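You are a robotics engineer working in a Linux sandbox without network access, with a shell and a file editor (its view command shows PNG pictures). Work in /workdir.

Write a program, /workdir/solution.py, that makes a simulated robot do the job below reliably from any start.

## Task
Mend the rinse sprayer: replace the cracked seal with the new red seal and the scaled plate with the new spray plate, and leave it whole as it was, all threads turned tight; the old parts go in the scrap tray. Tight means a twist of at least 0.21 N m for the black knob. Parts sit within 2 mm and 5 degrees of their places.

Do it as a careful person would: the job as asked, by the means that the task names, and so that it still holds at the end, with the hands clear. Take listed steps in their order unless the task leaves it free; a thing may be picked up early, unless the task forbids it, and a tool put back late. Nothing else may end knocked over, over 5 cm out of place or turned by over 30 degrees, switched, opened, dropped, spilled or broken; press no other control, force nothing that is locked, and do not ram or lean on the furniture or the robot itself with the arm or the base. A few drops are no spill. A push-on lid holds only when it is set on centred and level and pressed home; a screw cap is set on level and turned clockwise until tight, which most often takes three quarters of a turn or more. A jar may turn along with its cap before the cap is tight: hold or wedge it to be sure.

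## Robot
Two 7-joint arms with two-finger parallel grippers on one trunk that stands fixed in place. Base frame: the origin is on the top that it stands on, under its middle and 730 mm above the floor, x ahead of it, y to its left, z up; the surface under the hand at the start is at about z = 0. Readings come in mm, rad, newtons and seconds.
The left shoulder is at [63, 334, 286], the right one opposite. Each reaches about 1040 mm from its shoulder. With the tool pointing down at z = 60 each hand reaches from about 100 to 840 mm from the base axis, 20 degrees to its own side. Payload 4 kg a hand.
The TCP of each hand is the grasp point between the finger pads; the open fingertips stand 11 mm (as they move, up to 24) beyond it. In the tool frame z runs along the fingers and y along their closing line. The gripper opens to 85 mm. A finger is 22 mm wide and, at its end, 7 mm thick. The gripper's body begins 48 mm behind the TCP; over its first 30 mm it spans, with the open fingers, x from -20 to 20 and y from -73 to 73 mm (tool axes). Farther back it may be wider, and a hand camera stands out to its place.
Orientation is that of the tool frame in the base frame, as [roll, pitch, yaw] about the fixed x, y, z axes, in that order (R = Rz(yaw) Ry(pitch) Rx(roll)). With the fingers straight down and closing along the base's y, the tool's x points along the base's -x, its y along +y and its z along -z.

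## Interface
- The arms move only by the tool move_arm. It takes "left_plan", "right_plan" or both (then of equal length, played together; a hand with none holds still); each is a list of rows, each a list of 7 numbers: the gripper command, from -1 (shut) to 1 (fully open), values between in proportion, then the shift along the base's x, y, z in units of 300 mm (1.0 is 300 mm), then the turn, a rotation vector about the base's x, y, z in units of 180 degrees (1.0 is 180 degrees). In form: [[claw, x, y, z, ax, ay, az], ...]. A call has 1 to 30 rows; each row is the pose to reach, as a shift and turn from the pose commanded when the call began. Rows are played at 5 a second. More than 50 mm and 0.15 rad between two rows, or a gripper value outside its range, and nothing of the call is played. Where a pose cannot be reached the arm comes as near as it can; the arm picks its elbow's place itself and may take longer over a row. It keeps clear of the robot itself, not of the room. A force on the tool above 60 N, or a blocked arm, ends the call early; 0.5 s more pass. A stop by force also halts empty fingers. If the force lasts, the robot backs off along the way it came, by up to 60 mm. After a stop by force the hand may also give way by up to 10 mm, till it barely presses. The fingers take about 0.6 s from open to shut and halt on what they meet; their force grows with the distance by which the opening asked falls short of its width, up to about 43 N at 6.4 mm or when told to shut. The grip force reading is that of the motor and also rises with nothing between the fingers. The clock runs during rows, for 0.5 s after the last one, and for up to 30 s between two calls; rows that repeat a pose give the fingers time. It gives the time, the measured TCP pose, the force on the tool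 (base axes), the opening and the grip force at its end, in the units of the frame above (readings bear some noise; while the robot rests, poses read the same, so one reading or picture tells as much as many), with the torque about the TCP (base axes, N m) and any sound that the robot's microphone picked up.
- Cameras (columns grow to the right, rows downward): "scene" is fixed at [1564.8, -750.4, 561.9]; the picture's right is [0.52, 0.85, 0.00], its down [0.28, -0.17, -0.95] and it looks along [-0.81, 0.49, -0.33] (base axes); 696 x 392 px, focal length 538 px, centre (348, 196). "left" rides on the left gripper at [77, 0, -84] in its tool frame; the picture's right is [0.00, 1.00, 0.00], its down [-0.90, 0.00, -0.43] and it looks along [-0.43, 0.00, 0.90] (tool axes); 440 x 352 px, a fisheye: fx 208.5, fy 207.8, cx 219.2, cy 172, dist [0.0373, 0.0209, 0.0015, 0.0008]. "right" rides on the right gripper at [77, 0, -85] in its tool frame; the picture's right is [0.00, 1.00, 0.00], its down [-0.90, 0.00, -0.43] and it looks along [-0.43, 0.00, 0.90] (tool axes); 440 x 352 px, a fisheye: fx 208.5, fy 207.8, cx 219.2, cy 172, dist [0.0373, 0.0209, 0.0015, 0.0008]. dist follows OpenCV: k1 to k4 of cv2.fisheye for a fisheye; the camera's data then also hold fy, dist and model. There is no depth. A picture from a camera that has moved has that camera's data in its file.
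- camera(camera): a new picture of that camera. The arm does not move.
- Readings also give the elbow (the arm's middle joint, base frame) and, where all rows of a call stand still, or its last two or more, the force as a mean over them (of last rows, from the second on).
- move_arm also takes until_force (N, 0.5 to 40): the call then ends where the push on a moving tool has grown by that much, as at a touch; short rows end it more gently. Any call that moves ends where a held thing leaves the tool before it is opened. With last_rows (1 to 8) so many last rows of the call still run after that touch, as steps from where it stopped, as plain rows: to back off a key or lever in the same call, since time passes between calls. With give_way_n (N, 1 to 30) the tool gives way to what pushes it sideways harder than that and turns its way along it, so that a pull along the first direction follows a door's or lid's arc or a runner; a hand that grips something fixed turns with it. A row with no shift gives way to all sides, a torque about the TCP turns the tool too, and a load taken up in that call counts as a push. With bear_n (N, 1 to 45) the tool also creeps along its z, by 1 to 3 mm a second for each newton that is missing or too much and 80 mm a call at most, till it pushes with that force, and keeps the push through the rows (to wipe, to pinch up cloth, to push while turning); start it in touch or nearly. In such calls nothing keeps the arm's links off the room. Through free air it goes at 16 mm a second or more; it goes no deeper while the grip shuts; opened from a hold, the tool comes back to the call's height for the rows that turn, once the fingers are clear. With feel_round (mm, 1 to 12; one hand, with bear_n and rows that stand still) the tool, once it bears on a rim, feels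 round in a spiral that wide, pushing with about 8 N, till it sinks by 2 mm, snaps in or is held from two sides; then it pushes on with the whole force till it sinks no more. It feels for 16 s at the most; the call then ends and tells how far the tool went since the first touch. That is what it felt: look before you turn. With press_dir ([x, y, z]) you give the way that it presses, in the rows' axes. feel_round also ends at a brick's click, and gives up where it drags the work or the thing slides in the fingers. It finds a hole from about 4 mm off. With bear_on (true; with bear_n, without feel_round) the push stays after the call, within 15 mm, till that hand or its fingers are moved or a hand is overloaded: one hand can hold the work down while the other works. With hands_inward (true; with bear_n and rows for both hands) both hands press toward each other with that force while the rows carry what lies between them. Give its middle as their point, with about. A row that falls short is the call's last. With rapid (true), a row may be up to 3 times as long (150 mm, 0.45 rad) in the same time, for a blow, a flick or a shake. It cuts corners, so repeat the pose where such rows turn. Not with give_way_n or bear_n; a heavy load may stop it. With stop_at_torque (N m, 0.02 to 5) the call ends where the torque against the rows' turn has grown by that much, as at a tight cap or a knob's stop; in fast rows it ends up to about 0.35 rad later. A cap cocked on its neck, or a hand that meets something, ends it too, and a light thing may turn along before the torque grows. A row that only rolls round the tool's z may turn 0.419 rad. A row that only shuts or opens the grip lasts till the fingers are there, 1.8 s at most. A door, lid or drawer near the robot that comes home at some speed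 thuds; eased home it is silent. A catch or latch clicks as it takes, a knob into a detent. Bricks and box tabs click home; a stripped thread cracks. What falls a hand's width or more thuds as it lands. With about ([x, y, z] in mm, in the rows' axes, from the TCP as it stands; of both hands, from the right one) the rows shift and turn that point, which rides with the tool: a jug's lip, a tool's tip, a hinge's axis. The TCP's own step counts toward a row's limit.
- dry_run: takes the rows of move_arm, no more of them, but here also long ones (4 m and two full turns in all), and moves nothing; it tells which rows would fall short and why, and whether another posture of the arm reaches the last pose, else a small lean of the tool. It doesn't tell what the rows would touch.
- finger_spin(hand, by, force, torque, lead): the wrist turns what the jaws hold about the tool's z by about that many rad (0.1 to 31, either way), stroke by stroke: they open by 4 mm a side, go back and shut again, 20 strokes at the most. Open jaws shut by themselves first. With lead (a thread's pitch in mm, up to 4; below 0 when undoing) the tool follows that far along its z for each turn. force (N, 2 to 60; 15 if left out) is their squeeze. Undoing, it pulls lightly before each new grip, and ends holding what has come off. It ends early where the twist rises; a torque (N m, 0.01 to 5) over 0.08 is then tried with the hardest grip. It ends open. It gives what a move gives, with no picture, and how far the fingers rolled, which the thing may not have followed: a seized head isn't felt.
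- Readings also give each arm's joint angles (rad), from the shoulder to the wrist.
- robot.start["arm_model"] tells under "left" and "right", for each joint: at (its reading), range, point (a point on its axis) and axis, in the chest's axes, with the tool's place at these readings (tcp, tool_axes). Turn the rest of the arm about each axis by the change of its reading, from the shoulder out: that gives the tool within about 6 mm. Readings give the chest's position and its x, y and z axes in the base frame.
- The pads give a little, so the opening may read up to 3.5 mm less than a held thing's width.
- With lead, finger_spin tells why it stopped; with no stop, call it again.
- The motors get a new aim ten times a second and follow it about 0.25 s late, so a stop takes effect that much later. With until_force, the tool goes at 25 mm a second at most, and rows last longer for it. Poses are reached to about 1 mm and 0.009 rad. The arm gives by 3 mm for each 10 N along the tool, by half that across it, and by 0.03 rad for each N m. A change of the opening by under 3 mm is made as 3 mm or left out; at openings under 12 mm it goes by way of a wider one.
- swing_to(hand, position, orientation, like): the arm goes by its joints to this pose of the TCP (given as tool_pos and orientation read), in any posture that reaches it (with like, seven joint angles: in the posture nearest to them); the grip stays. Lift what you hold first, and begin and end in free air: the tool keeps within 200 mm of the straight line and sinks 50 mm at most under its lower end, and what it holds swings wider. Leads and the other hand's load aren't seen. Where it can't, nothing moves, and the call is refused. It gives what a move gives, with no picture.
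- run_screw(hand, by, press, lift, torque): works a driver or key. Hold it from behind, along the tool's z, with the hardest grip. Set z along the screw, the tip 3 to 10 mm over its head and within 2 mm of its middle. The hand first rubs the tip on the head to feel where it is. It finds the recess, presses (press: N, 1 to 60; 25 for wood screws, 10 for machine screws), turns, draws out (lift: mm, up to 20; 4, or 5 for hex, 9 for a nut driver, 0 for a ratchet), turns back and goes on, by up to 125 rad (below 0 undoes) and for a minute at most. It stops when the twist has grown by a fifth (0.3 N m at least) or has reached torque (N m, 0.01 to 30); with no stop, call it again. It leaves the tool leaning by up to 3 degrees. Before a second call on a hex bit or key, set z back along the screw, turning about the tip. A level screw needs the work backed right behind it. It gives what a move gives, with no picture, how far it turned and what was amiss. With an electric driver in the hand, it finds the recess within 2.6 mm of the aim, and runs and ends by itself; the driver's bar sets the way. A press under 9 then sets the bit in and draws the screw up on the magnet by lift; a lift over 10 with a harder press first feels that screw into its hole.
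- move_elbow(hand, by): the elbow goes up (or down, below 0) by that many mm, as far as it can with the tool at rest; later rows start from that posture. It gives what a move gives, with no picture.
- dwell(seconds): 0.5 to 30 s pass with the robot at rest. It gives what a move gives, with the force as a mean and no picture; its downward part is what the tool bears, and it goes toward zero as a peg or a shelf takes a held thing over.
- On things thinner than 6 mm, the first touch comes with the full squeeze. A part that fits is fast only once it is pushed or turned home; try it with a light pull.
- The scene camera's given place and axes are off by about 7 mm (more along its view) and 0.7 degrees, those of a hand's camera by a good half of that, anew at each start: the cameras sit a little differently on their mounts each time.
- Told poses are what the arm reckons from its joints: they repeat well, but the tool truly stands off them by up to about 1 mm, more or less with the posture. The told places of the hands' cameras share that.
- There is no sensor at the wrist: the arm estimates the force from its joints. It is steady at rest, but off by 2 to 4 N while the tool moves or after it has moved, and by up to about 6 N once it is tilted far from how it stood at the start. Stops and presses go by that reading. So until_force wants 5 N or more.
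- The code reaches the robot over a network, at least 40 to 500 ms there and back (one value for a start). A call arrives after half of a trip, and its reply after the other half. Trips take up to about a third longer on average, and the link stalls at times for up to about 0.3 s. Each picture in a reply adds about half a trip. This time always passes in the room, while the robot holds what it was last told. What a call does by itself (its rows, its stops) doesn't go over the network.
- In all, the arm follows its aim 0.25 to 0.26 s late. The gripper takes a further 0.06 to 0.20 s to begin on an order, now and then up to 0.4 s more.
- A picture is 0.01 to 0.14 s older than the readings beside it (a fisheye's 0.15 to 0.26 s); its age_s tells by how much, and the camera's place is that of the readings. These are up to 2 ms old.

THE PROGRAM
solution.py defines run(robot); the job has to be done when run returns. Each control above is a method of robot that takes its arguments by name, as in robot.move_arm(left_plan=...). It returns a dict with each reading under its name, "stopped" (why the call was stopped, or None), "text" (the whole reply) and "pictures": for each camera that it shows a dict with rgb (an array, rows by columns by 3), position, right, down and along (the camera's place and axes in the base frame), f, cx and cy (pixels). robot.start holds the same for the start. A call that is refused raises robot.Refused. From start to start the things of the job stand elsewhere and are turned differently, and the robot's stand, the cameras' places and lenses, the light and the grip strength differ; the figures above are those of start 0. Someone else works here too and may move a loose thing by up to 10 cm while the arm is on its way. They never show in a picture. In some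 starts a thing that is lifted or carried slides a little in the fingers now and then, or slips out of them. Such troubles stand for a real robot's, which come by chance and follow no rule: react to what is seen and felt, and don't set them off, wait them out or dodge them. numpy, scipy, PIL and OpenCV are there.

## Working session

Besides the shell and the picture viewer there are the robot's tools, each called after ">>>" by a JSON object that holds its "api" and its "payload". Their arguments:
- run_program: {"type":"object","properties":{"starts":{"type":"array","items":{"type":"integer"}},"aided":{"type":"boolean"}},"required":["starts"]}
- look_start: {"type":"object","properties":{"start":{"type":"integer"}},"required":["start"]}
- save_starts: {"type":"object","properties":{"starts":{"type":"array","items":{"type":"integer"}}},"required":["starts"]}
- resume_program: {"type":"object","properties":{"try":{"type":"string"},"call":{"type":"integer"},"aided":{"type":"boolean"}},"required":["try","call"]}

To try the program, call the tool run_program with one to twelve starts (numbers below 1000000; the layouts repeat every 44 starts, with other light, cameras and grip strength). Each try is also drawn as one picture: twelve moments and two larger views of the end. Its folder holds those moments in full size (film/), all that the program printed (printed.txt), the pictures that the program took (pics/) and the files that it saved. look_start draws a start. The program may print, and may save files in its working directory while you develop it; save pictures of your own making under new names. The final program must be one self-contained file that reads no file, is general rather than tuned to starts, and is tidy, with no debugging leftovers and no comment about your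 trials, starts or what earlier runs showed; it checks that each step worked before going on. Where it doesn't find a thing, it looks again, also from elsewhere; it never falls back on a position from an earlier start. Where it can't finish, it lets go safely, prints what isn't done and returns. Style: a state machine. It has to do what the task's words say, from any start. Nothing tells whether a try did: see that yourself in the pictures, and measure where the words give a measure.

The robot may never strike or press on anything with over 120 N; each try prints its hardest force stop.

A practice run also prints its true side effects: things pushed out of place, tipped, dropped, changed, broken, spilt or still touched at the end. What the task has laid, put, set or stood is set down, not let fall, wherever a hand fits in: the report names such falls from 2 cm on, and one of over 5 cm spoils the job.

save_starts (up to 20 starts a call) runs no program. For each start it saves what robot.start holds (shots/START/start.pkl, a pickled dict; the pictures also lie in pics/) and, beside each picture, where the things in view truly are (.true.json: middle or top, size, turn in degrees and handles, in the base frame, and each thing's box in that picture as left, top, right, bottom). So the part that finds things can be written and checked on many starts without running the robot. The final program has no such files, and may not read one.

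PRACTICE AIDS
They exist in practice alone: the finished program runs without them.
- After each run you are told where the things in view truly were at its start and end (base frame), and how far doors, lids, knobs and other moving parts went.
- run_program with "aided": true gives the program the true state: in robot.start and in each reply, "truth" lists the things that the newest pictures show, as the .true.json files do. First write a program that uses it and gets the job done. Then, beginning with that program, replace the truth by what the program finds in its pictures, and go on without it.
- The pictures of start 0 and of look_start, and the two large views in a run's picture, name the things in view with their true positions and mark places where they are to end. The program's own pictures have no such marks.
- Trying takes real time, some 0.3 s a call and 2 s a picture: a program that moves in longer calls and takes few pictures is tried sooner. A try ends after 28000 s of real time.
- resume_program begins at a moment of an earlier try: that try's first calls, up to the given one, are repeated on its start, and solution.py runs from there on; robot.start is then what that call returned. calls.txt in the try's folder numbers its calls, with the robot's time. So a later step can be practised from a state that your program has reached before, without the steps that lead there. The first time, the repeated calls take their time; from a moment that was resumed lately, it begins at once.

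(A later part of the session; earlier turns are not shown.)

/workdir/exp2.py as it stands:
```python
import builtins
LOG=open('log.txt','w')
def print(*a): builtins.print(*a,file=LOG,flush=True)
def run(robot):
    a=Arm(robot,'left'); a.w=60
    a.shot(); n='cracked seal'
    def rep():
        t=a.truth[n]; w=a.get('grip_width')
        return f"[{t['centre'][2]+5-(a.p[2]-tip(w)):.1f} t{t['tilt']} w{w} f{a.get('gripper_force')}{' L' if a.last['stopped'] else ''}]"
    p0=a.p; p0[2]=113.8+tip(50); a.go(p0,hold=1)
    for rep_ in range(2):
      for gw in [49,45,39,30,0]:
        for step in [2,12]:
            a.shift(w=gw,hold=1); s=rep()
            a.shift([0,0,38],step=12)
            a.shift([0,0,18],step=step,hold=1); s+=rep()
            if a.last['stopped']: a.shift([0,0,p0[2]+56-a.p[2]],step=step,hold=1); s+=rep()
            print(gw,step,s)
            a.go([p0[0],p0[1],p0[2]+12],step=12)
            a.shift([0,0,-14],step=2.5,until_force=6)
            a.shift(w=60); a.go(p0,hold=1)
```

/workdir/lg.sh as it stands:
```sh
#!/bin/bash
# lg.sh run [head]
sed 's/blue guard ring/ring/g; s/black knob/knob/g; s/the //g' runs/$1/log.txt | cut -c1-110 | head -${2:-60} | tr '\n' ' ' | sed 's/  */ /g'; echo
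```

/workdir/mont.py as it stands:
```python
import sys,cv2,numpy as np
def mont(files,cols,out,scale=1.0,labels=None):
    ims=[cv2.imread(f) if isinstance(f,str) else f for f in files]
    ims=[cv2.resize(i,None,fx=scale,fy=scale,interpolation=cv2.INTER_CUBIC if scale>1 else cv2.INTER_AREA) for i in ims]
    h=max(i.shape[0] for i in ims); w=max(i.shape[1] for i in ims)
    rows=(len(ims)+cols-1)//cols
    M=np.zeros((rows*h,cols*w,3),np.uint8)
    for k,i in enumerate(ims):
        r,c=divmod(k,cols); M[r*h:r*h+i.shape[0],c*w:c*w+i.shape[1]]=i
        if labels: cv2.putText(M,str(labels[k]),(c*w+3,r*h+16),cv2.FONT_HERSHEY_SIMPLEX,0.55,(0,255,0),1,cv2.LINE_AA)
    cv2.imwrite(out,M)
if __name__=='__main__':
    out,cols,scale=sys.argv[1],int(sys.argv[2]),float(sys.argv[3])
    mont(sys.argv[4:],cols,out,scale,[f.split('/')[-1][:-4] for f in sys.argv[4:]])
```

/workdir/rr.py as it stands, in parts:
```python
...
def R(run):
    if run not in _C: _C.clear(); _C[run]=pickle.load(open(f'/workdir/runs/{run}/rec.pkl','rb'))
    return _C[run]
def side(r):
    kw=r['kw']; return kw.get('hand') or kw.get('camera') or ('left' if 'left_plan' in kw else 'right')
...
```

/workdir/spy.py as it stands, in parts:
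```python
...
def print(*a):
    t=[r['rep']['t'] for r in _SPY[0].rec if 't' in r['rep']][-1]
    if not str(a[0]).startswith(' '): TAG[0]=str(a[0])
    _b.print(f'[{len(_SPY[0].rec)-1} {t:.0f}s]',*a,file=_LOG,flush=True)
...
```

>>> {"api": "run_program", "payload": {"starts": [88,89,90,91,92,93,94,95,96,98,103,106], "aided": true}}

```text
start 88: the program ran to its end; ended at 1467 s after 812 calls; force stops 0; side effects: none; picture: runs/014_start88/film.png
truly, at the start (base frame, mm): rinse sprayer middle [655.0, -242.0, 85.0], turned -11.0 degrees; red seal middle [854.0, -109.0, 13.0], turned 71.0 degrees; spray plate middle [688.0, -120.0, 14.0], turned -89.0 degrees; blue guard ring middle [655.0, -242.0, 141.0], turned -11.0 degrees; black knob middle [655.0, -242.0, 152.0], turned -11.0 degrees; cracked seal middle [655.0, -242.0, 118.0], turned -11.0 degrees; scaled plate middle [655.0, -242.0, 129.0], turned -11.0 degrees; scrap tray top [310.0, -200.0, 12.0], turned 0.0 degrees; sprayer leaflet middle [576.0, 146.0, 133.0], turned 16.0 degrees; scrap tray middle [310.0, -200.0, 21.0], turned 0.0 degrees; yellow prep board middle [610.0, -200.0, 4.0], turned 0.0 degrees
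truly, at the end (base frame, mm): rinse sprayer middle [655.0, -242.0, 85.0], turned -11.0 degrees; red seal middle [809.0, -126.0, 13.0], turned 135.0 degrees; spray plate middle [688.0, -120.0, 14.0], turned -89.0 degrees; blue guard ring middle [832.0, -244.0, 14.0], turned -34.0 degrees; black knob middle [521.0, -122.0, 21.0], turned 2.0 degrees; cracked seal middle [347.0, -230.0, 17.0], turned 63.0 degrees; scaled plate middle [322.0, -178.0, 18.0], turned 65.0 degrees; scrap tray top [310.0, -200.0, 12.0], turned 0.0 degrees; scrap tray middle [310.0, -200.0, 21.0], turned 0.0 degrees
truly, parts that move: brown carton back bottom flap turns from 90 (shut) to 0 (open) degrees: 0 at the start, 0 to 0 on the way, 0 at the end; brown carton front bottom flap turns from 90 (shut) to 0 (open) degrees: 0 at the start, 0 to 0 on the way, 0 at the end; brown carton left bottom flap turns from 90 (shut) to 0 (open) degrees: 0 at the start, 0 to 0 on the way, 0 at the end; brown carton right bottom flap turns from 90 (shut) to 0 (open) degrees: -0 at the start, -0 to -0 on the way, -0 at the end
[812 1467s] Not done: fit: red seal; fit: spray plate; fit: blue guard ring; fit: black knob; tighten: black knob; inspect

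start 89: the program ran to its end; ended at 937 s after 296 calls; force stops 0; side effects: none; picture: runs/014_start89/film.png
truly, at the start (base frame, mm): rinse sprayer middle [630.0, 267.0, 85.0], turned -148.0 degrees; red seal middle [588.0, 109.0, 13.0], turned -179.0 degrees; spray plate middle [429.0, 148.0, 14.0], turned 47.0 degrees; blue guard ring middle [630.0, 267.0, 141.0], turned -148.0 degrees; black knob middle [630.0, 267.0, 152.0], turned -148.0 degrees; cracked seal middle [630.0, 267.0, 118.0], turned -148.0 degrees; scaled plate middle [630.0, 267.0, 129.0], turned -148.0 degrees; scrap tray top [890.0, 200.0, 12.0], turned -180.0 degrees; sprayer leaflet middle [525.0, -133.0, 133.0], turned 171.0 degrees; yellow prep board middle [590.0, 200.0, 4.0], turned -180.0 degrees
truly, at the end (base frame, mm): rinse sprayer middle [630.0, 267.0, 85.0], turned -148.0 degrees; red seal middle [630.0, 268.0, 118.0], turned -157.0 degrees; spray plate middle [630.0, 266.0, 129.0], turned 59.0 degrees; blue guard ring middle [629.0, 267.0, 141.0], turned -150.0 degrees; black knob middle [630.0, 267.0, 152.0], turned 143.0 degrees; cracked seal middle [912.0, 193.0, 17.0], turned -158.0 degrees; scaled plate middle [842.0, 183.0, 18.0], turned -169.0 degrees; scrap tray top [890.0, 200.0, 12.0], turned 180.0 degrees; scrap tray middle [890.0, 200.0, 21.0], turned 180.0 degrees; yellow prep board middle [590.0, 200.0, 4.0], turned 180.0 degrees
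[296 937s]  ABORT too many troubles

start 90: the program ran to its end; ended at 832 s after 203 calls; force stops 0; side effects: none; picture: runs/014_start90/film.png
truly, at the start (base frame, mm): rinse sprayer middle [426.0, 36.0, 85.0], turned 103.0 degrees; red seal middle [586.0, 273.0, 13.0], turned 63.0 degrees; spray plate middle [424.0, 169.0, 14.0], turned 99.0 degrees; blue guard ring middle [426.0, 36.0, 141.0], turned 103.0 degrees; black knob middle [426.0, 36.0, 152.0], turned 103.0 degrees; cracked seal middle [426.0, 36.0, 118.0], turned 103.0 degrees; scaled plate middle [426.0, 36.0, 129.0], turned 103.0 degrees; scrap tray top [500.0, -290.0, 12.0], turned 90.0 degrees; scrap tray middle [500.0, -290.0, 21.0], turned 90.0 degrees; yellow prep board middle [500.0, 10.0, 4.0], turned 90.0 degrees; sprayer leaflet middle [177.0, -16.0, 133.0], turned 91.0 degrees
truly, at the end (base frame, mm): rinse sprayer middle [426.0, 36.0, 85.0], turned 103.0 degrees; red seal middle [427.0, 36.0, 118.0], turned 30.0 degrees; spray plate middle [426.0, 36.0, 129.0], turned 111.0 degrees; blue guard ring middle [427.0, 36.0, 141.0], turned 103.0 degrees; black knob middle [426.0, 36.0, 152.0], turned -128.0 degrees; cracked seal middle [476.0, -266.0, 17.0], turned 41.0 degrees; scaled plate middle [525.0, -303.0, 18.0], turned 62.0 degrees; scrap tray top [500.0, -290.0, 12.0], turned 90.0 degrees
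truly, parts that move: brown carton front bottom flap turns from 90 (shut) to 0 (open) degrees: 0 at the start, 0 to 0 on the way, 0 at the end
[203 832s] The sprayer is mended.

start 91: the program ran to its end; ended at 959 s after 253 calls; force stops 0; side effects: none; picture: runs/014_start91/film.png
truly, at the start (base frame, mm): rinse sprayer middle [519.0, 54.0, 85.0], turned 27.0 degrees; red seal middle [715.0, 94.0, 13.0], turned -7.0 degrees; spray plate middle [440.0, 185.0, 14.0], turned -26.0 degrees; blue guard ring middle [519.0, 54.0, 141.0], turned 27.0 degrees; black knob middle [519.0, 54.0, 152.0], turned 27.0 degrees; cracked seal middle [519.0, 54.0, 118.0], turned 27.0 degrees; scaled plate middle [519.0, 54.0, 129.0], turned 27.0 degrees; scrap tray top [301.0, -113.0, 12.0], turned 45.0 degrees; sprayer leaflet middle [283.0, 299.0, 133.0], turned 44.0 degrees; yellow prep board middle [515.0, 98.0, 4.0], turned 45.0 degrees; scrap tray middle [301.0, -113.0, 21.0], turned 45.0 degrees
truly, at the end (base frame, mm): rinse sprayer middle [519.0, 54.0, 85.0], turned 27.0 degrees; red seal middle [519.0, 54.0, 118.0], turned 9.0 degrees; spray plate middle [518.0, 54.0, 129.0], turned -36.0 degrees; blue guard ring middle [518.0, 54.0, 141.0], turned 26.0 degrees; black knob middle [519.0, 54.0, 152.0], turned -90.0 degrees; cracked seal middle [274.0, -104.0, 17.0], turned -47.0 degrees; scaled plate middle [339.0, -109.0, 18.0], turned -29.0 degrees; scrap tray top [301.0, -113.0, 12.0], turned 45.0 degrees; sprayer leaflet middle [283.0, 299.0, 133.0], turned 44.0 degrees
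[253 958s] The sprayer is mended.

start 92: the program ran to its end; ended at 830 s after 217 calls; force stops 0; side effects: none; picture: runs/014_start92/film.png
truly, at the start (base frame, mm): rinse sprayer middle [515.0, 58.0, 85.0], turned 23.0 degrees; red seal middle [724.0, 80.0, 13.0], turned 101.0 degrees; spray plate middle [638.0, 201.0, 14.0], turned 71.0 degrees; blue guard ring middle [515.0, 58.0, 141.0], turned 23.0 degrees; black knob middle [515.0, 58.0, 152.0], turned 23.0 degrees; cracked seal middle [515.0, 58.0, 118.0], turned 23.0 degrees; scaled plate middle [515.0, 58.0, 129.0], turned 23.0 degrees; scrap tray top [283.0, -129.0, 12.0], turned 45.0 degrees; sprayer leaflet middle [325.0, 342.0, 133.0], turned 48.0 degrees; yellow prep board middle [496.0, 82.0, 4.0], turned 45.0 degrees; scrap tray middle [283.0, -129.0, 21.0], turned 45.0 degrees
truly, at the end (base frame, mm): rinse sprayer middle [515.0, 58.0, 85.0], turned 23.0 degrees; red seal middle [516.0, 58.0, 118.0], turned 108.0 degrees; spray plate middle [515.0, 58.0, 129.0], turned 52.0 degrees; blue guard ring middle [515.0, 58.0, 141.0], turned 23.0 degrees; black knob middle [515.0, 58.0, 152.0], turned -41.0 degrees; cracked seal middle [270.0, -99.0, 17.0], turned -59.0 degrees; scaled plate middle [322.0, -124.0, 18.0], turned -33.0 degrees; scrap tray top [283.0, -129.0, 12.0], turned 45.0 degrees; sprayer leaflet middle [325.0, 342.0, 133.0], turned 48.0 degrees
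[217 830s] The sprayer is mended.

start 93: the program ran to its end; ended at 831 s after 195 calls; force stops 0; side effects: none; picture: runs/014_start93/film.png
truly, at the start (base frame, mm): rinse sprayer middle [447.0, -2.0, 85.0], turned 94.0 degrees; red seal middle [654.0, 140.0, 13.0], turned -142.0 degrees; spray plate middle [413.0, 132.0, 14.0], turned 51.0 degrees; blue guard ring middle [447.0, -2.0, 141.0], turned 94.0 degrees; black knob middle [447.0, -2.0, 152.0], turned 94.0 degrees; cracked seal middle [447.0, -2.0, 118.0], turned 94.0 degrees; scaled plate middle [447.0, -2.0, 129.0], turned 94.0 degrees; scrap tray top [500.0, -290.0, 12.0], turned 90.0 degrees; sprayer leaflet middle [182.0, 15.0, 133.0], turned 93.0 degrees; yellow prep board middle [500.0, 10.0, 4.0], turned 90.0 degrees; scrap tray middle [500.0, -290.0, 21.0], turned 90.0 degrees
truly, at the end (base frame, mm): rinse sprayer middle [447.0, -3.0, 85.0], turned 94.0 degrees; red seal middle [447.0, -3.0, 118.0], turned -164.0 degrees; spray plate middle [446.0, -2.0, 129.0], turned 39.0 degrees; blue guard ring middle [446.0, -3.0, 141.0], turned 93.0 degrees; black knob middle [447.0, -3.0, 152.0], turned -138.0 degrees; cracked seal middle [476.0, -266.0, 17.0], turned 36.0 degrees; scaled plate middle [525.0, -302.0, 18.0], turned 57.0 degrees; scrap tray top [500.0, -290.0, 12.0], turned 90.0 degrees
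[195 831s] The sprayer is mended.

start 94: the program ran to its end; ended at 815 s after 240 calls; force stops 0; side effects: none; picture: runs/014_start94/film.png
truly, at the start (base frame, mm): rinse sprayer middle [609.0, 210.0, 85.0], turned 129.0 degrees; red seal middle [395.0, 362.0, 13.0], turned -166.0 degrees; spray plate middle [383.0, 244.0, 14.0], turned -129.0 degrees; blue guard ring middle [608.0, 210.0, 141.0], turned 129.0 degrees; black knob middle [609.0, 210.0, 152.0], turned 129.0 degrees; cracked seal middle [608.0, 210.0, 118.0], turned 129.0 degrees; scaled plate middle [608.0, 210.0, 129.0], turned 129.0 degrees; scrap tray top [890.0, 200.0, 12.0], turned -180.0 degrees; sprayer leaflet middle [516.0, -131.0, 133.0], turned 174.0 degrees
truly, at the end (base frame, mm): rinse sprayer middle [609.0, 210.0, 85.0], turned 129.0 degrees; red seal middle [608.0, 210.0, 118.0], turned 175.0 degrees; spray plate middle [608.0, 210.0, 129.0], turned -127.0 degrees; blue guard ring middle [608.0, 210.0, 141.0], turned 128.0 degrees; black knob middle [609.0, 210.0, 152.0], turned -100.0 degrees; cracked seal middle [908.0, 199.0, 17.0], turned 138.0 degrees; scaled plate middle [845.0, 184.0, 18.0], turned 123.0 degrees; scrap tray top [890.0, 200.0, 12.0], turned -180.0 degrees; scrap tray middle [890.0, 200.0, 21.0], turned -180.0 degrees; yellow prep board middle [590.0, 200.0, 4.0], turned 180.0 degrees; brown carton left bottom flap middle [720.0, 225.0, -213.0], turned to 0.0 degrees (shut 90.0, open 0.0)
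truly, parts that move: brown carton back bottom flap turns from 90 (shut) to 0 (open) degrees: 0 at the start, 0 to 0 on the way, 0 at the end; brown carton right bottom flap turns from 90 (shut) to 0 (open) degrees: -0 at the start, -0 to -0 on the way, -0 at the end; brown carton front bottom flap turns from 90 (shut) to 0 (open) degrees: 0 at the start, 0 to 0 on the way, 0 at the end; brown carton left bottom flap turns from 90 (shut) to 0 (open) degrees: 0 at the start, 0 to 0 on the way, 0 at the end
[240 815s]  ABORT too many troubles

start 95: the program ran to its end; ended at 816 s after 208 calls; force stops 0; side effects: none; picture: runs/014_start95/film.png
truly, at the start (base frame, mm): rinse sprayer middle [443.0, -41.0, 85.0], turned 62.0 degrees; red seal middle [586.0, -69.0, 13.0], turned -115.0 degrees; spray plate middle [439.0, 112.0, 14.0], turned -48.0 degrees; blue guard ring middle [443.0, -41.0, 141.0], turned 62.0 degrees; black knob middle [443.0, -41.0, 152.0], turned 62.0 degrees; cracked seal middle [443.0, -41.0, 118.0], turned 62.0 degrees; scaled plate middle [443.0, -41.0, 129.0], turned 62.0 degrees; scrap tray top [492.0, -380.0, 12.0], turned 90.0 degrees; sprayer leaflet middle [180.0, -22.0, 133.0], turned 90.0 degrees; yellow prep board middle [494.0, -80.0, 4.0], turned 90.0 degrees; scrap tray middle [492.0, -380.0, 21.0], turned 90.0 degrees
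truly, at the end (base frame, mm): rinse sprayer middle [443.0, -41.0, 85.0], turned 62.0 degrees; red seal middle [443.0, -42.0, 118.0], turned -114.0 degrees; spray plate middle [443.0, -41.0, 129.0], turned -45.0 degrees; blue guard ring middle [443.0, -41.0, 141.0], turned 62.0 degrees; black knob middle [443.0, -41.0, 152.0], turned 124.0 degrees; cracked seal middle [486.0, -422.0, 17.0], turned 89.0 degrees; scaled plate middle [516.0, -368.0, 18.0], turned 21.0 degrees; scrap tray top [492.0, -380.0, 12.0], turned 90.0 degrees; scrap tray middle [492.0, -380.0, 21.0], turned 90.0 degrees
truly, parts that move: brown carton back bottom flap turns from 90 (shut) to 0 (open) degrees: 0 at the start, 0 to 0 on the way, 0 at the end; brown carton front bottom flap turns from 90 (shut) to 0 (open) degrees: 0 at the start, 0 to 0 on the way, 0 at the end; brown carton left bottom flap turns from 90 (shut) to 0 (open) degrees: 0 at the start, 0 to 0 on the way, 0 at the end
[208 816s] The sprayer is mended.

start 96: the program ran to its end; ended at 940 s after 267 calls; force stops 0; side effects: none; picture: runs/014_start96/film.png
truly, at the start (base frame, mm): rinse sprayer middle [478.0, -13.0, 85.0], turned 130.0 degrees; red seal middle [541.0, 261.0, 13.0], turned 109.0 degrees; spray plate middle [399.0, 259.0, 14.0], turned 160.0 degrees; blue guard ring middle [478.0, -13.0, 141.0], turned 130.0 degrees; black knob middle [478.0, -13.0, 152.0], turned 130.0 degrees; cracked seal middle [478.0, -13.0, 118.0], turned 130.0 degrees; scaled plate middle [478.0, -13.0, 129.0], turned 130.0 degrees; scrap tray top [493.0, -257.0, 12.0], turned 90.0 degrees; scrap tray middle [493.0, -257.0, 21.0], turned 90.0 degrees; sprayer leaflet middle [187.0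, 63.0, 133.0], turned 92.0 degrees; yellow prep board middle [492.0, 43.0, 4.0], turned 90.0 degrees
truly, at the end (base frame, mm): rinse sprayer middle [478.0, -13.0, 85.0], turned 130.0 degrees; red seal middle [479.0, -13.0, 118.0], turned 78.0 degrees; spray plate middle [478.0, -13.0, 129.0], turned 139.0 degrees; blue guard ring middle [478.0, -12.0, 141.0], turned 128.0 degrees; black knob middle [478.0, -13.0, 152.0], turned -125.0 degrees; cracked seal middle [481.0, -214.0, 17.0], turned 27.0 degrees; scaled plate middle [516.0, -268.0, 18.0], turned 88.0 degrees; scrap tray top [493.0, -257.0, 12.0], turned 90.0 degrees
[267 940s] The sprayer is mended.

start 98: the program ran to its end; ended at 861 s after 240 calls; force stops 0; side effects: none; picture: runs/014_start98/film.png
truly, at the start (base frame, mm): rinse sprayer middle [570.0, 240.0, 85.0], turned -153.0 degrees; red seal middle [392.0, 97.0, 13.0], turned -46.0 degrees; spray plate middle [401.0, 277.0, 14.0], turned 41.0 degrees; blue guard ring middle [570.0, 240.0, 141.0], turned -153.0 degrees; black knob middle [570.0, 240.0, 152.0], turned -153.0 degrees; cracked seal middle [570.0, 240.0, 118.0], turned -153.0 degrees; scaled plate middle [570.0, 240.0, 129.0], turned -153.0 degrees; scrap tray top [890.0, 200.0, 12.0], turned -180.0 degrees; sprayer leaflet middle [534.0, -138.0, 133.0], turned -173.0 degrees; yellow prep board middle [590.0, 200.0, 4.0], turned -180.0 degrees
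truly, at the end (base frame, mm): rinse sprayer middle [570.0, 240.0, 85.0], turned -153.0 degrees; red seal middle [570.0, 241.0, 118.0], turned -21.0 degrees; spray plate middle [570.0, 240.0, 129.0], turned 39.0 degrees; blue guard ring middle [571.0, 240.0, 141.0], turned -154.0 degrees; black knob middle [570.0, 240.0, 152.0], turned -38.0 degrees; cracked seal middle [910.0, 199.0, 17.0], turned -156.0 degrees; scaled plate middle [847.0, 182.0, 18.0], turned -163.0 degrees; scrap tray top [890.0, 200.0, 12.0], turned 180.0 degrees; scrap tray middle [890.0, 200.0, 21.0], turned 180.0 degrees; yellow prep board middle [590.0, 200.0, 4.0], turned 180.0 degrees; brown carton left bottom flap middle [720.0, 225.0, -213.0], turned to 0.0 degrees (shut 90.0, open 0.0)
truly, parts that move: brown carton back bottom flap turns from 90 (shut) to 0 (open) degrees: 0 at the start, 0 to 0 on the way, 0 at the end; brown carton right bottom flap turns from 90 (shut) to 0 (open) degrees: -0 at the start, -0 to -0 on the way, -0 at the end; brown carton front bottom flap turns from 90 (shut) to 0 (open) degrees: 0 at the start, 0 to 0 on the way, 0 at the end; brown carton left bottom flap turns from 90 (shut) to 0 (open) degrees: 0 at the start, 0 to 0 on the way, 0 at the end
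[240 861s]  ABORT too many troubles

start 103: the program ran to its end; ended at 855 s after 211 calls; force stops 0; side effects: none; picture: runs/014_start103/film.png
truly, at the start (base frame, mm): rinse sprayer middle [554.0, -174.0, 85.0], turned -42.0 degrees; red seal middle [699.0, -96.0, 13.0], turned 78.0 degrees; spray plate middle [789.0, -320.0, 14.0], turned 102.0 degrees; blue guard ring middle [554.0, -174.0, 141.0], turned -42.0 degrees; black knob middle [554.0, -174.0, 152.0], turned -42.0 degrees; cracked seal middle [554.0, -174.0, 118.0], turned -42.0 degrees; scaled plate middle [554.0, -174.0, 129.0], turned -42.0 degrees; scrap tray top [303.0, -195.0, 12.0], turned 0.0 degrees; sprayer leaflet middle [662.0, 122.0, 133.0], turned -2.0 degrees; scrap tray middle [303.0, -195.0, 21.0], turned 0.0 degrees
truly, at the end (base frame, mm): rinse sprayer middle [554.0, -174.0, 85.0], turned -42.0 degrees; red seal middle [555.0, -174.0, 118.0], turned 76.0 degrees; spray plate middle [554.0, -174.0, 129.0], turned 113.0 degrees; blue guard ring middle [555.0, -174.0, 141.0], turned -46.0 degrees; black knob middle [554.0, -174.0, 152.0], turned 80.0 degrees; cracked seal middle [267.0, -201.0, 17.0], turned -28.0 degrees; scaled plate middle [322.0, -171.0, 18.0], turned 16.0 degrees; scrap tray top [303.0, -195.0, 12.0], turned 0.0 degrees
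truly, parts that move: brown carton left bottom flap turns from 90 (shut) to 0 (open) degrees: 0 at the start, 0 to 0 on the way, 0 at the end; brown carton front bottom flap turns from 90 (shut) to 0 (open) degrees: 0 at the start, 0 to 0 on the way, 0 at the end
[211 855s] The sprayer is mended.

start 106: the program ran to its end; ended at 2797 s after 490 calls; force stops 0; side effects: none; picture: runs/014_start106/film.png
truly, at the start (base frame, mm): rinse sprayer middle [557.0, -99.0, 85.0], turned 69.0 degrees; red seal middle [644.0, 107.0, 13.0], turned 161.0 degrees; spray plate middle [387.0, -107.0, 14.0], turned -109.0 degrees; blue guard ring middle [557.0, -99.0, 141.0], turned 69.0 degrees; black knob middle [557.0, -99.0, 152.0], turned 69.0 degrees; cracked seal middle [557.0, -99.0, 118.0], turned 69.0 degrees; scaled plate middle [557.0, -99.0, 129.0], turned 69.0 degrees; scrap tray top [489.0, -384.0, 12.0], turned 89.0 degrees; yellow prep board middle [493.0, -84.0, 4.0], turned 89.0 degrees; scrap tray middle [489.0, -384.0, 21.0], turned 89.0 degrees; sprayer leaflet middle [165.0, -8.0, 133.0], turned 87.0 degrees
truly, at the end (base frame, mm): rinse sprayer middle [558.0, -100.0, 85.0], turned 69.0 degrees; red seal middle [558.0, -99.0, 118.0], turned 146.0 degrees; spray plate middle [558.0, -99.0, 129.0], turned -117.0 degrees; blue guard ring middle [557.0, -100.0, 141.0], turned 71.0 degrees; black knob middle [402.0, -116.0, 21.0], turned 2.0 degrees; cracked seal middle [465.0, -420.0, 17.0], turned 32.0 degrees; scaled plate middle [512.0, -374.0, 18.0], turned 39.0 degrees; scrap tray top [489.0, -384.0, 12.0], turned 89.0 degrees; yellow prep board middle [493.0, -84.0, 4.0], turned 89.0 degrees; scrap tray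 middle [489.0, -384.0, 21.0], turned 89.0 degrees; sprayer leaflet middle [165.0, -8.0, 133.0], turned 87.0 degrees; teal prep board middle [430.0, -90.0, -226.0], turned 90.0 degrees
[490 2797s]  ABORT too many troubles
```

```bash
cd /workdir; cat > tr.sh <<'E'
#!/bin/bash
# troubles of a batch: each trouble with the state before it
for d in runs/$1_*; do echo -n "${d#runs/}: "; awk '/\]  +[^ ]/ && $0 ~ /\]   /{print p " =>" substr($0,index($0,"]")+2)} {p=$0}' $d/log.txt | sed 's/blue guard ring/ring/g; s/black knob/knob/g; s/the //g; s/ [0-9]*s\]/]/' | cut -c1-100 | head -${2:-5} | tr '\n' ';' | sed 's/  */ /g'; echo; done
E
chmod +x tr.sh; ./tr.sh 014; ./lg.sh 014_start88 24;  ./lg.sh 014_start106 50; ./lg.sh 014_start96 50
```

```text
014_start103: [57] lift off: scaled plate => scaled plate is not in fingers;
014_start106: [121] fit: red seal => red seal is not in fingers;[133] fetch: red seal => red seal is not in fingers;[255] inspect => knob or ring is out of place;[317] inspect => knob or ring is out of place;[343] lift off: ring => fingers met something above ring;
014_start88: [133] fetch: red seal => red seal is not between fingers;
014_start89: [96] fetch: red seal => red seal is not in fingers;[163] fit: spray plate => spray plate is not in fingers;[245] inspect => scaled plate is not seen in tray;[255] inspect => scaled plate is not seen in tray;[264] inspect => scaled plate is not seen in tray;
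014_start90: 
014_start91: [129] fetch: red seal => red seal is not in fingers;
014_start92: 
014_start93: 
014_start94: [171] inspect => scaled plate is not seen in tray;[181] inspect => scaled plate is not seen in tray;[190] inspect => scaled plate is not seen in tray;[199] inspect => scaled plate is not seen in tray;[208] inspect => scaled plate is not seen in tray;
014_start95: [170] fetch: knob => knob is not between fingers;
014_start96: [72] lift off: scaled plate => scaled plate is not in fingers;[109] scrap: cracked seal => cracked seal is not in fingers;[159] fetch: spray plate => spray plate is not in fingers;
014_start98: [171] inspect => scaled plate is not seen in tray;[181] inspect => scaled plate is not seen in tray;[190] inspect => scaled plate is not seen in tray;[199] inspect => scaled plate is not seen in tray;[208] inspect => scaled plate is not seen in tray;
[0 0s] survey [6 23s] calibrate [18 44s] unscrew: knob [27 275s] set aside: knob [39 298s] lift off: ring [46 311s] set aside: ring [57 328s] lift off: scaled plate [64 344s] scrap: scaled plate [75 368s] lift off: cracked seal [82 386s] scrap: cracked seal [93 409s] fetch: red seal [102 425s] set aside: red seal [113 443s] fetch: red seal [122 456s] set aside: red seal [133 472s] fetch: red seal [139 480s] red seal is not between fingers [142 484s] fetch: red seal [153 500s] set aside: red seal [164 518s] fetch: red seal [173 530s] set aside: red seal [184 547s] fetch: red seal [193 560s] set aside: red seal [204 577s] fetch: red seal [213 589s] set aside: red seal 
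[0 0s] survey [6 22s] calibrate [32 69s] unscrew: knob [44 295s] set aside: knob [56 320s] lift off: ring [63 333s] set aside: ring [74 352s] lift off: scaled plate [81 368s] scrap: scaled plate [92 389s] lift off: cracked seal [99 407s] scrap: cracked seal [110 426s] fetch: red seal [121 446s] fit: red seal [123 449s] red seal is not in fingers [125 451s] search: red seal [133 470s] fetch: red seal [144 490s] red seal is not in fingers [148 495s] search: red seal [154 507s] fetch: red seal [165 529s] set aside: red seal [177 548s] fetch: red seal [186 562s] fit: red seal [197 584s] fetch: spray plate [206 599s] fit: spray plate [217 618s] fetch: ring [226 633s] fit: ring [237 655s] fetch: knob [246 670s] fit: knob [251 679s] tighten: knob [255 882s] inspect [258 887s] knob or ring is out of place [259 888s] unscrew: knob [269 1132s] set aside: knob [281 1157s] lift off: ring [288 1170s] fit: ring [299 1188s] fetch: knob [308 1203s] fit: knob [313 1212s] tighten: knob [317 1416s] inspect [320 1421s] knob or ring is out of place [321 1422s] unscrew: knob [331 1663s] set aside: knob [343 1688s] lift off: ring [347 1695s] fingers met something above ring [349 1697s] lift off: ring [356 1710s] fit: ring [365 1724s] fetch: knob [374 1739s] fit: knob [381 1751s] tighten: knob [385 1955s] inspect [388 1959s] knob or ring is out of place 
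[0 0s] survey [6 24s] calibrate [33 79s] unscrew: knob [42 294s] set aside: knob [54 321s] lift off: ring [61 337s] set aside: ring [72 358s] lift off: scaled plate [80 374s] scaled plate is not in fingers [82 377s] search: scaled plate [84 379s] lift off: scaled plate [91 395s] scrap: scaled plate [102 417s] lift off: cracked seal [109 436s] scrap: cracked seal [111 440s] cracked seal is not in fingers [113 442s] search: cracked seal [117 448s] fetch: cracked seal [126 464s] scrap: cracked seal [137 487s] fetch: red seal [148 508s] fit: red seal [159 531s] fetch: spray plate [167 546s] spray plate is not in fingers [170 551s] search: spray plate [178 568s] fetch: spray plate [187 583s] set aside: spray plate [198 603s] fetch: spray plate [207 619s] fit: spray plate [218 640s] fetch: ring [229 664s] fit: ring [238 683s] fetch: knob [249 706s] fit: knob [254 717s] tighten: knob [258 921s] inspect [267 940s] The sprayer is mended. 
```

```bash
cd /workdir && (python3 rr.py 014_start106 119 124 "red seal"; echo; python3 rr.py 014_start106 142 146 "red seal"; echo; python3 rr.py 014_start89 103 108 "red seal";echo; python3 rr.py 014_start91 137 141 "red seal"; echo;  python3 rr.py 014_start106 251 258 "ring" knob; python3 rr.py 014_start106 313 320 "ring" knob;  python3 rr.py 014_start106 343 348 "ring" ) | cut -c1-230
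```

```text
119 move_a l n2 t443 p[644.5,107.9,32] F[0.6,-0.7,2] w45.1 g1.9  |seal[645,107,13] y161.0 t0
120 move_a l n3 t444 p[644.4,107.9,65.8] F[2,0.4,-2.5] w44.7 g2.0  |seal[644,107,47] y161.0 t0
121 move_a l n8 t446 p[644.8,108,204.2] F[0.4,1.2,-0.2] w45.1 g1.6  |seal[645,107,185] y159.0 t0
122 move_a l n12 t448 p[566.2,22,204.7] F[1.2,1.2,-0.9] w44.3 g0.2 row 6 (left hand): the held thing left the tool; the command HEARD thud |seal[593,51,13] y152.0 t0
123 move_a l n1 t449 p[565.9,21.6,204.7] F[1.4,1.6,-2.1] w44.3 g0.1  |seal[593,51,13] y152.0 t0
124 move_a l n1 t450 p[566,21.7,204.9] F[1.4,1.6,-2.1] w44.3 g0.0  |seal[593,51,13] y152.0 t0

142 move_a r n2 t488 p[593.6,50.2,31.5] F[-0.3,1.3,2.6] w45.1 g2.8  |seal[593,50,13] y153.0 t0
143 move_a r n3 t489 p[594.2,50.5,66.5] F[0.2,0.6,0.5] w44.3 g0.0 row 3 (right hand): the held thing left the tool; the comman |seal[594,50,13] y155.0 t0
144 move_a r n1 t490 p[594.1,50.4,66.1] F[0.1,0.6,0.6] w44.3 g0.1  |seal[594,50,13] y155.0 t0
145 move_a r n1 t491 p[594.2,50.4,66.2] F[0.2,0.6,0.6] w44.3 g0.1  |seal[594,50,13] y155.0 t0
146 move_a r n2 t492 p[594.1,50.4,66.2] F[0.2,0.6,0.5] w58.4 g0.0  |seal[594,50,13] y155.0 t0

103 move_a l n2 t436 p[587.4,109.5,31.7] F[0.5,1,0.9] w43.3 g2.7  |seal[588,109,13] y180.0 t0
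104 move_a l n3 t438 p[586.7,108.9,66.8] F[2.6,0.7,-1.4] w42.4 g0.2 row 3 (left hand): the held thing left the tool; the command |seal[590,109,13] y179.0 t0
105 move_a l n1 t438 p[586.7,108.9,66.8] F[2.6,0.6,-1.4] w42.4 g0.1  |seal[590,109,13] y179.0 t0
106 move_a l n1 t439 p[586.7,109,66.8] F[2.6,0.7,-1.4] w42.4 g0.0  |seal[590,109,13] y179.0 t0
107 move_a l n2 t441 p[586.7,108.9,66.8] F[2.6,0.7,-1.4] w58.4 g0.0  |seal[590,109,13] y179.0 t0
108 move_a l n3 t442 p[586.6,108.7,101.6] F[0.1,1.4,-0.9] w58.4 g0.1  |seal[590,109,13] y179.0 t0

137 move_a r n3 t530 p[361.9,42.5,66.6] F[-1.2,1.5,-1.2] w44.9 g0.1 row 3 (right hand): the held thing left the tool; the comman |seal[361,42,13] y18.0 t0
138 move_a r n1 t531 p[361.9,42.5,66.6] F[-1.2,1.4,-1.3] w44.9 g0.0  |seal[361,42,13] y18.0 t0
139 move_a r n1 t532 p[361.9,42.5,66.6] F[-1.3,1.3,-1.2] w44.9 g0.0  |seal[361,42,13] y18.0 t0
140 move_a r n2 t534 p[361.9,42.5,66.6] F[-1.3,1.4,-1.2] w57.7 g0.2  |seal[361,42,13] y18.0 t0
141 move_a r n3 t535 p[362.2,42.8,102] F[-2,1.2,0.3] w57.7 g0.1  |seal[361,42,13] y18.0 t0

251 move_a r n18 until=6 t679 p[558.7,-99.2,180.9] F[-0.9,0.6,2.6] w27.9 g41.9 row 17 (right hand): the force on the tool changed by as muc |ring[558,-99,141] y70.0 t0 |knob[558,-99,160] y-111.0 t0
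252 finger r n0 by=20 torqu=0.35 t743 p[558.4,-99.2,178.5] F[-1.6,0.1,1] w42.0 g0.1  rolled 15.882/6 |ring[558,-99,141] y70.0 t0 |knob[558,-99,157] y59.0 t0
253 finger r n0 by=20 torqu=0.35 t804 p[557.7,-99.3,178] F[0,1.6,0.4] w42.0 g0.0  rolled 12.566/5 |ring[558,-99,141] y70.0 t0 |knob[558,-99,154] y58.0 t0
254 finger r n0 by=20 torqu=0.35 t870 p[558,-98.9,176.5] F[-0.3,0.6,0.7] w42.0 g0.1 the twist at the wrist rose to the torque asked for rolled 9.652/6 |ring[558,-99,141] y69.0 t0 |knob[558,-99,152] y-165.0 t0
255 finger r n0 by=20 torqu=0.35 t882 p[558.4,-99.2,176.5] F[-2.1,0.8,0.6] w41.6 g0.0 the twist at the wrist rose to the torque asked for rolled 0.017/2 |ring[558,-99,141] y69.0 t0 |knob[557,-99,152] y-179.0 t0
256 move_a r n3 t884 p[558.1,-99.3,205.4] F[-0.3,1.2,0.5] w44.3 g0.1  |ring[558,-99,141] y69.0 t0 |knob[557,-99,152] y-179.0 t0
257 move_a r n13 t887 p[488.3,-132.5,204.3] F[-1.4,-0.3,1] w44.3 g0.0  |ring[558,-99,141] y69.0 t0 |knob[557,-99,152] y-179.0 t0
258 camera |ring[558,-99,141] y69.0 t0 |knob[557,-99,152] y-179.0 t0
313 move_a r n18 until=6 t1212 p[557.9,-99.4,181.7] F[-2.1,1.9,1.3] w27.3 g41.8 row 18 (right hand): the force on the tool changed by as muc |ring[558,-100,141] y70.0 t0 |knob[558,-99,160] y173.0 t0
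314 finger r n0 by=20 torqu=0.35 t1277 p[558.1,-99.5,179.4] F[-1.1,1.4,1.3] w41.2 g0.0  rolled 15.882/6 |ring[558,-100,141] y70.0 t0 |knob[558,-99,157] y-16.0 t0
315 finger r n0 by=20 torqu=0.35 t1338 p[557.3,-99.4,178] F[-1.4,-0.4,-0.4] w41.2 g0.1  rolled 12.566/5 |ring[558,-100,141] y70.0 t0 |knob[558,-99,154] y-17.0 t0
316 finger r n0 by=20 torqu=0.35 t1404 p[557.6,-99.2,177] F[-1.3,0.4,0] w41.2 g0.1 the twist at the wrist rose to the torque asked for rolled 9.652/6 |ring[558,-100,141] y69.0 t0 |knob[558,-99,152] y120.0 t0
317 finger r n0 by=20 torqu=0.35 t1416 p[558.1,-99.4,177.1] F[-1.2,1.4,1.1] w41.2 g0.0 the twist at the wrist rose to the torque asked for rolled 0.035/2 |ring[558,-100,141] y69.0 t0 |knob[558,-99,152] y107.0 t0
318 move_a r n3 t1417 p[558.1,-99.1,205.3] F[-1.4,0.8,-0.3] w44.3 g0.0  |ring[558,-100,141] y69.0 t0 |knob[558,-99,152] y107.0 t0
319 move_a r n14 t1421 p[487.8,-132.2,205.4] F[0.1,0.4,0.1] w44.3 g0.1  |ring[558,-100,141] y69.0 t0 |knob[558,-99,152] y107.0 t0
320 camera |ring[558,-100,141] y69.0 t0 |knob[558,-99,152] y107.0 t0
343 camera |ring[558,-100,141] y70.0 t0
344 move_a r n7 t1690 p[488.9,-132.7,204.6] F[-1.5,0.3,1] w44.3 g0.1  |ring[558,-100,141] y70.0 t0
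345 camera |ring[558,-100,141] y70.0 t0
346 move_a r n4 t1692 p[548,-78.1,204.9] F[-1,0,0.4] w17.2 g0.0  |ring[558,-100,141] y70.0 t0
347 move_a r n14 until=8 t1695 p[548.2,-78.6,179.9] F[-2.2,0.5,1.5] w17.2 g0.1 row 12 (right hand): the force on the tool changed by as muc |ring[558,-100,141] y70.0 t0
348 move_a r n2 t1696 p[548.3,-78.6,179.9] F[-2,0.5,1] w17.2 g0.0  |ring[558,-100,141] y70.0 t0
```

```bash
cd /workdir && cat > /tmp/t4.py <<'E'
from rr import *
import glob
for d in sorted(glob.glob('runs/014*')):
    run=d[5:]; rec=R(run); o=[]
    for i,r in enumerate(rec):
        if r['name']=='finger_spin':
            rep=r['rep']; h=side(r)
            o.append(f"{rep['fingers rolled']:.1f}/{rep['strokes']}@{rep[h+'_tool_pos'][2]:.0f}"+(f"T{rep[h+'_wrist_torque'][2]}:{rep['stopped'][:12]}" if rep['stopped'] else ''))
        if r['name']=='camera' and r['tag'].startswith(('inspect','fit: black','unscrew','lift off: blue')):
            T={t['name']:t for t in r['rep']['truth']}
            if 'blue guard ring' in T and 'rinse sprayer' in T:
                x=f"[{(T['blue guard ring']['yaw']-T['rinse sprayer']['yaw']+45)%90-45:.0f}]"
                if not o or o[-1]!=x: o.append(x)
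    print(run[-3:],*o[:26])
E
python3 - < /tmp/t4.py | cut -c1-520
```

```text
103 [0] -12.9/5@176 -12.6/5@178 -12.6/5@186T-0.1:it has come  [0] [-3] 16.1/6@179 12.6/5@177 9.6/6@175T0.0:the twist at 0.0/2@174T-0.05:the twist at [-4]
106 [0] -12.7/5@176 -12.6/5@179 -12.6/5@186T-0.02:it has come  [1] 15.9/6@178 12.6/5@178 9.7/6@176T0.2:the twist at 0.0/2@176T0.16:the twist at [0] -12.8/6@177 -12.6/5@180 -12.6/5@182 -3.1/2@188T-0.1:it has come  [1] 15.9/6@179 12.6/5@178 9.7/6@177T0.31:the twist at 0.0/2@177T0.19:the twist at [0] -12.8/6@177 -12.6/5@180 -12.6/5@182 -3.1/2@188T0.1:it has come  [1] [-1]
t88 [0] -15.7/6@178 -12.6/5@181 -12.6/5@189T-0.03:it has come  [0]
t89 [0] -12.6/6@177 -12.6/5@180 -12.6/5@183 -3.1/2@189T-0.03:it has come  [0] [-1] 15.7/6@180 12.6/5@178 9.8/6@176T-0.03:the twist at 0.0/2@176T-0.01:the twist at [-2]
t90 [0] -13.1/6@176 -12.6/5@179 -12.6/5@187T-0.02:it has come  [0] 16.2/6@179 12.6/5@177 9.6/6@175T-0.06:the twist at 0.0/2@175T0.02:the twist at [0]
t91 [0] -12.7/5@177 -12.4/5@179 -12.6/5@182 -3.1/2@188T0.01:it has come  [0] [-1] 16.1/6@176 12.4/5@175 9.7/6@174T0.01:the twist at 0.0/2@174T0.03:the twist at [-1]
t92 [0] -12.7/5@176 -12.4/5@179 -12.6/5@181 -3.1/2@187T-0.33:it has come  [1] 15.5/6@179 12.7/5@178 10.1/6@176T-0.09:the twist at 0.0/2@176T-0.01:the twist at [0]
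t93 [0] -12.9/5@177 -12.6/5@179 -12.6/5@187T-0.01:it has come  [0] [-1] 16.1/6@180 12.6/5@180 9.7/6@181T0.03:the twist at 0.0/2@181T0.08:the twist at [-1]
t94 [0] -12.7/5@178 -12.6/5@181 -12.6/5@189T0.02:it has come  [0] [-1] 15.9/6@179 12.6/5@177 9.7/6@175T0.05:the twist at 0.0/2@175T-0.08:the twist at [-1]
t95 [0] -13.1/5@177 -12.6/5@180 -12.6/5@188T0.07:it has come  [1] [0] 16.2/6@180 12.6/5@179 9.7/6@177T0.13:the twist at 0.0/2@177T0.02:the twist at [0]
t96 [0] -12.9/5@177 -12.6/5@180 -12.6/5@188T-0.09:it has come  [0] [-1] 16.1/6@179 12.4/5@177 9.7/6@176T0.06:the twist at 0.0/2@176T0.05:the twist at [-2]
t98 [0] -16.1/6@177 -12.6/5@179 -9.4/4@186T-0.15:it has come  [0] 16.1/6@178 12.6/5@177 9.7/6@176T0.07:the twist at 0.0/2@176T0.03:the twist at [-1]
```

```bash
cd /workdir && grep -n -i "seal" exp2.py exp3.py exp4.py | cut -c1-210 | head -20; python3 rr.py 014_start96 105 111 "cracked" | cut -c1-200; python3 rr.py pics 3 014_start106:258,345,133 014_start94:170,180,175
```

```text
exp2.py:6:    a.shot(); n='cracked seal'
exp3.py:54:    taken=[at('red seal'),at('spray plate')]
exp3.py:65:        a.shift([0,0,HI-a.p[2]],step=10); a.shift([0,0,HI-a.p[2]],step=10); a.go([*(c-77*unit(az)),HI]); a.shot('lifted '+name); a.tr(name,'rinse sprayer','cracked seal')
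exp3.py:68:    for name,zb,k in [('scaled plate',123,1),('cracked seal',113,-1)]:
exp3.py:104:    pick('red seal',50,44,8+2+tip(50)); insert('red seal',113,2+tip(50),50,az,20)
exp4.py:54:    taken=[at('red seal'),at('spray plate')]
105 move_a r n4 t422 p[478.5,-11.9,204.2] F[1.1,0.3,0.6] w64.3 g0.0  |seal[478,-13,118] y130.0 t0
106 move_a r n23 until=8 t427 p[478.5,-12.3,136.7] F[0.6,0.8,1.8] w64.3 g0.0  |seal[478,-13,118] y130.0 t0
107 camera |seal[478,-13,118] y130.0 t0
108 move_a r n2 t429 p[478.7,-12.3,137.2] F[1,0.4,1.8] w50.7 g41.3  |seal[478,-13,118] y129.0 t0
109 move_a r n27 until=14 t436 p[478.2,-12.5,205.1] F[1.2,0.5,1] w33.3 g13.2  |seal[478,-13,182] y128.0 t0
110 move_a r n15 t439 p[418.5,-263.5,204.4] F[2.1,-0.4,1.9] w29.6 g0.1 row 13 (right hand): the held thing left the tool; the comma HEARD thud |seal[370,-241,13] y98.0 t180
111 move_a r n1 t440 p[418.6,-263.6,204.5] F[2.1,-0.2,2] w29.6 g0.1  |seal[370,-241,13] y98.0 t180
```

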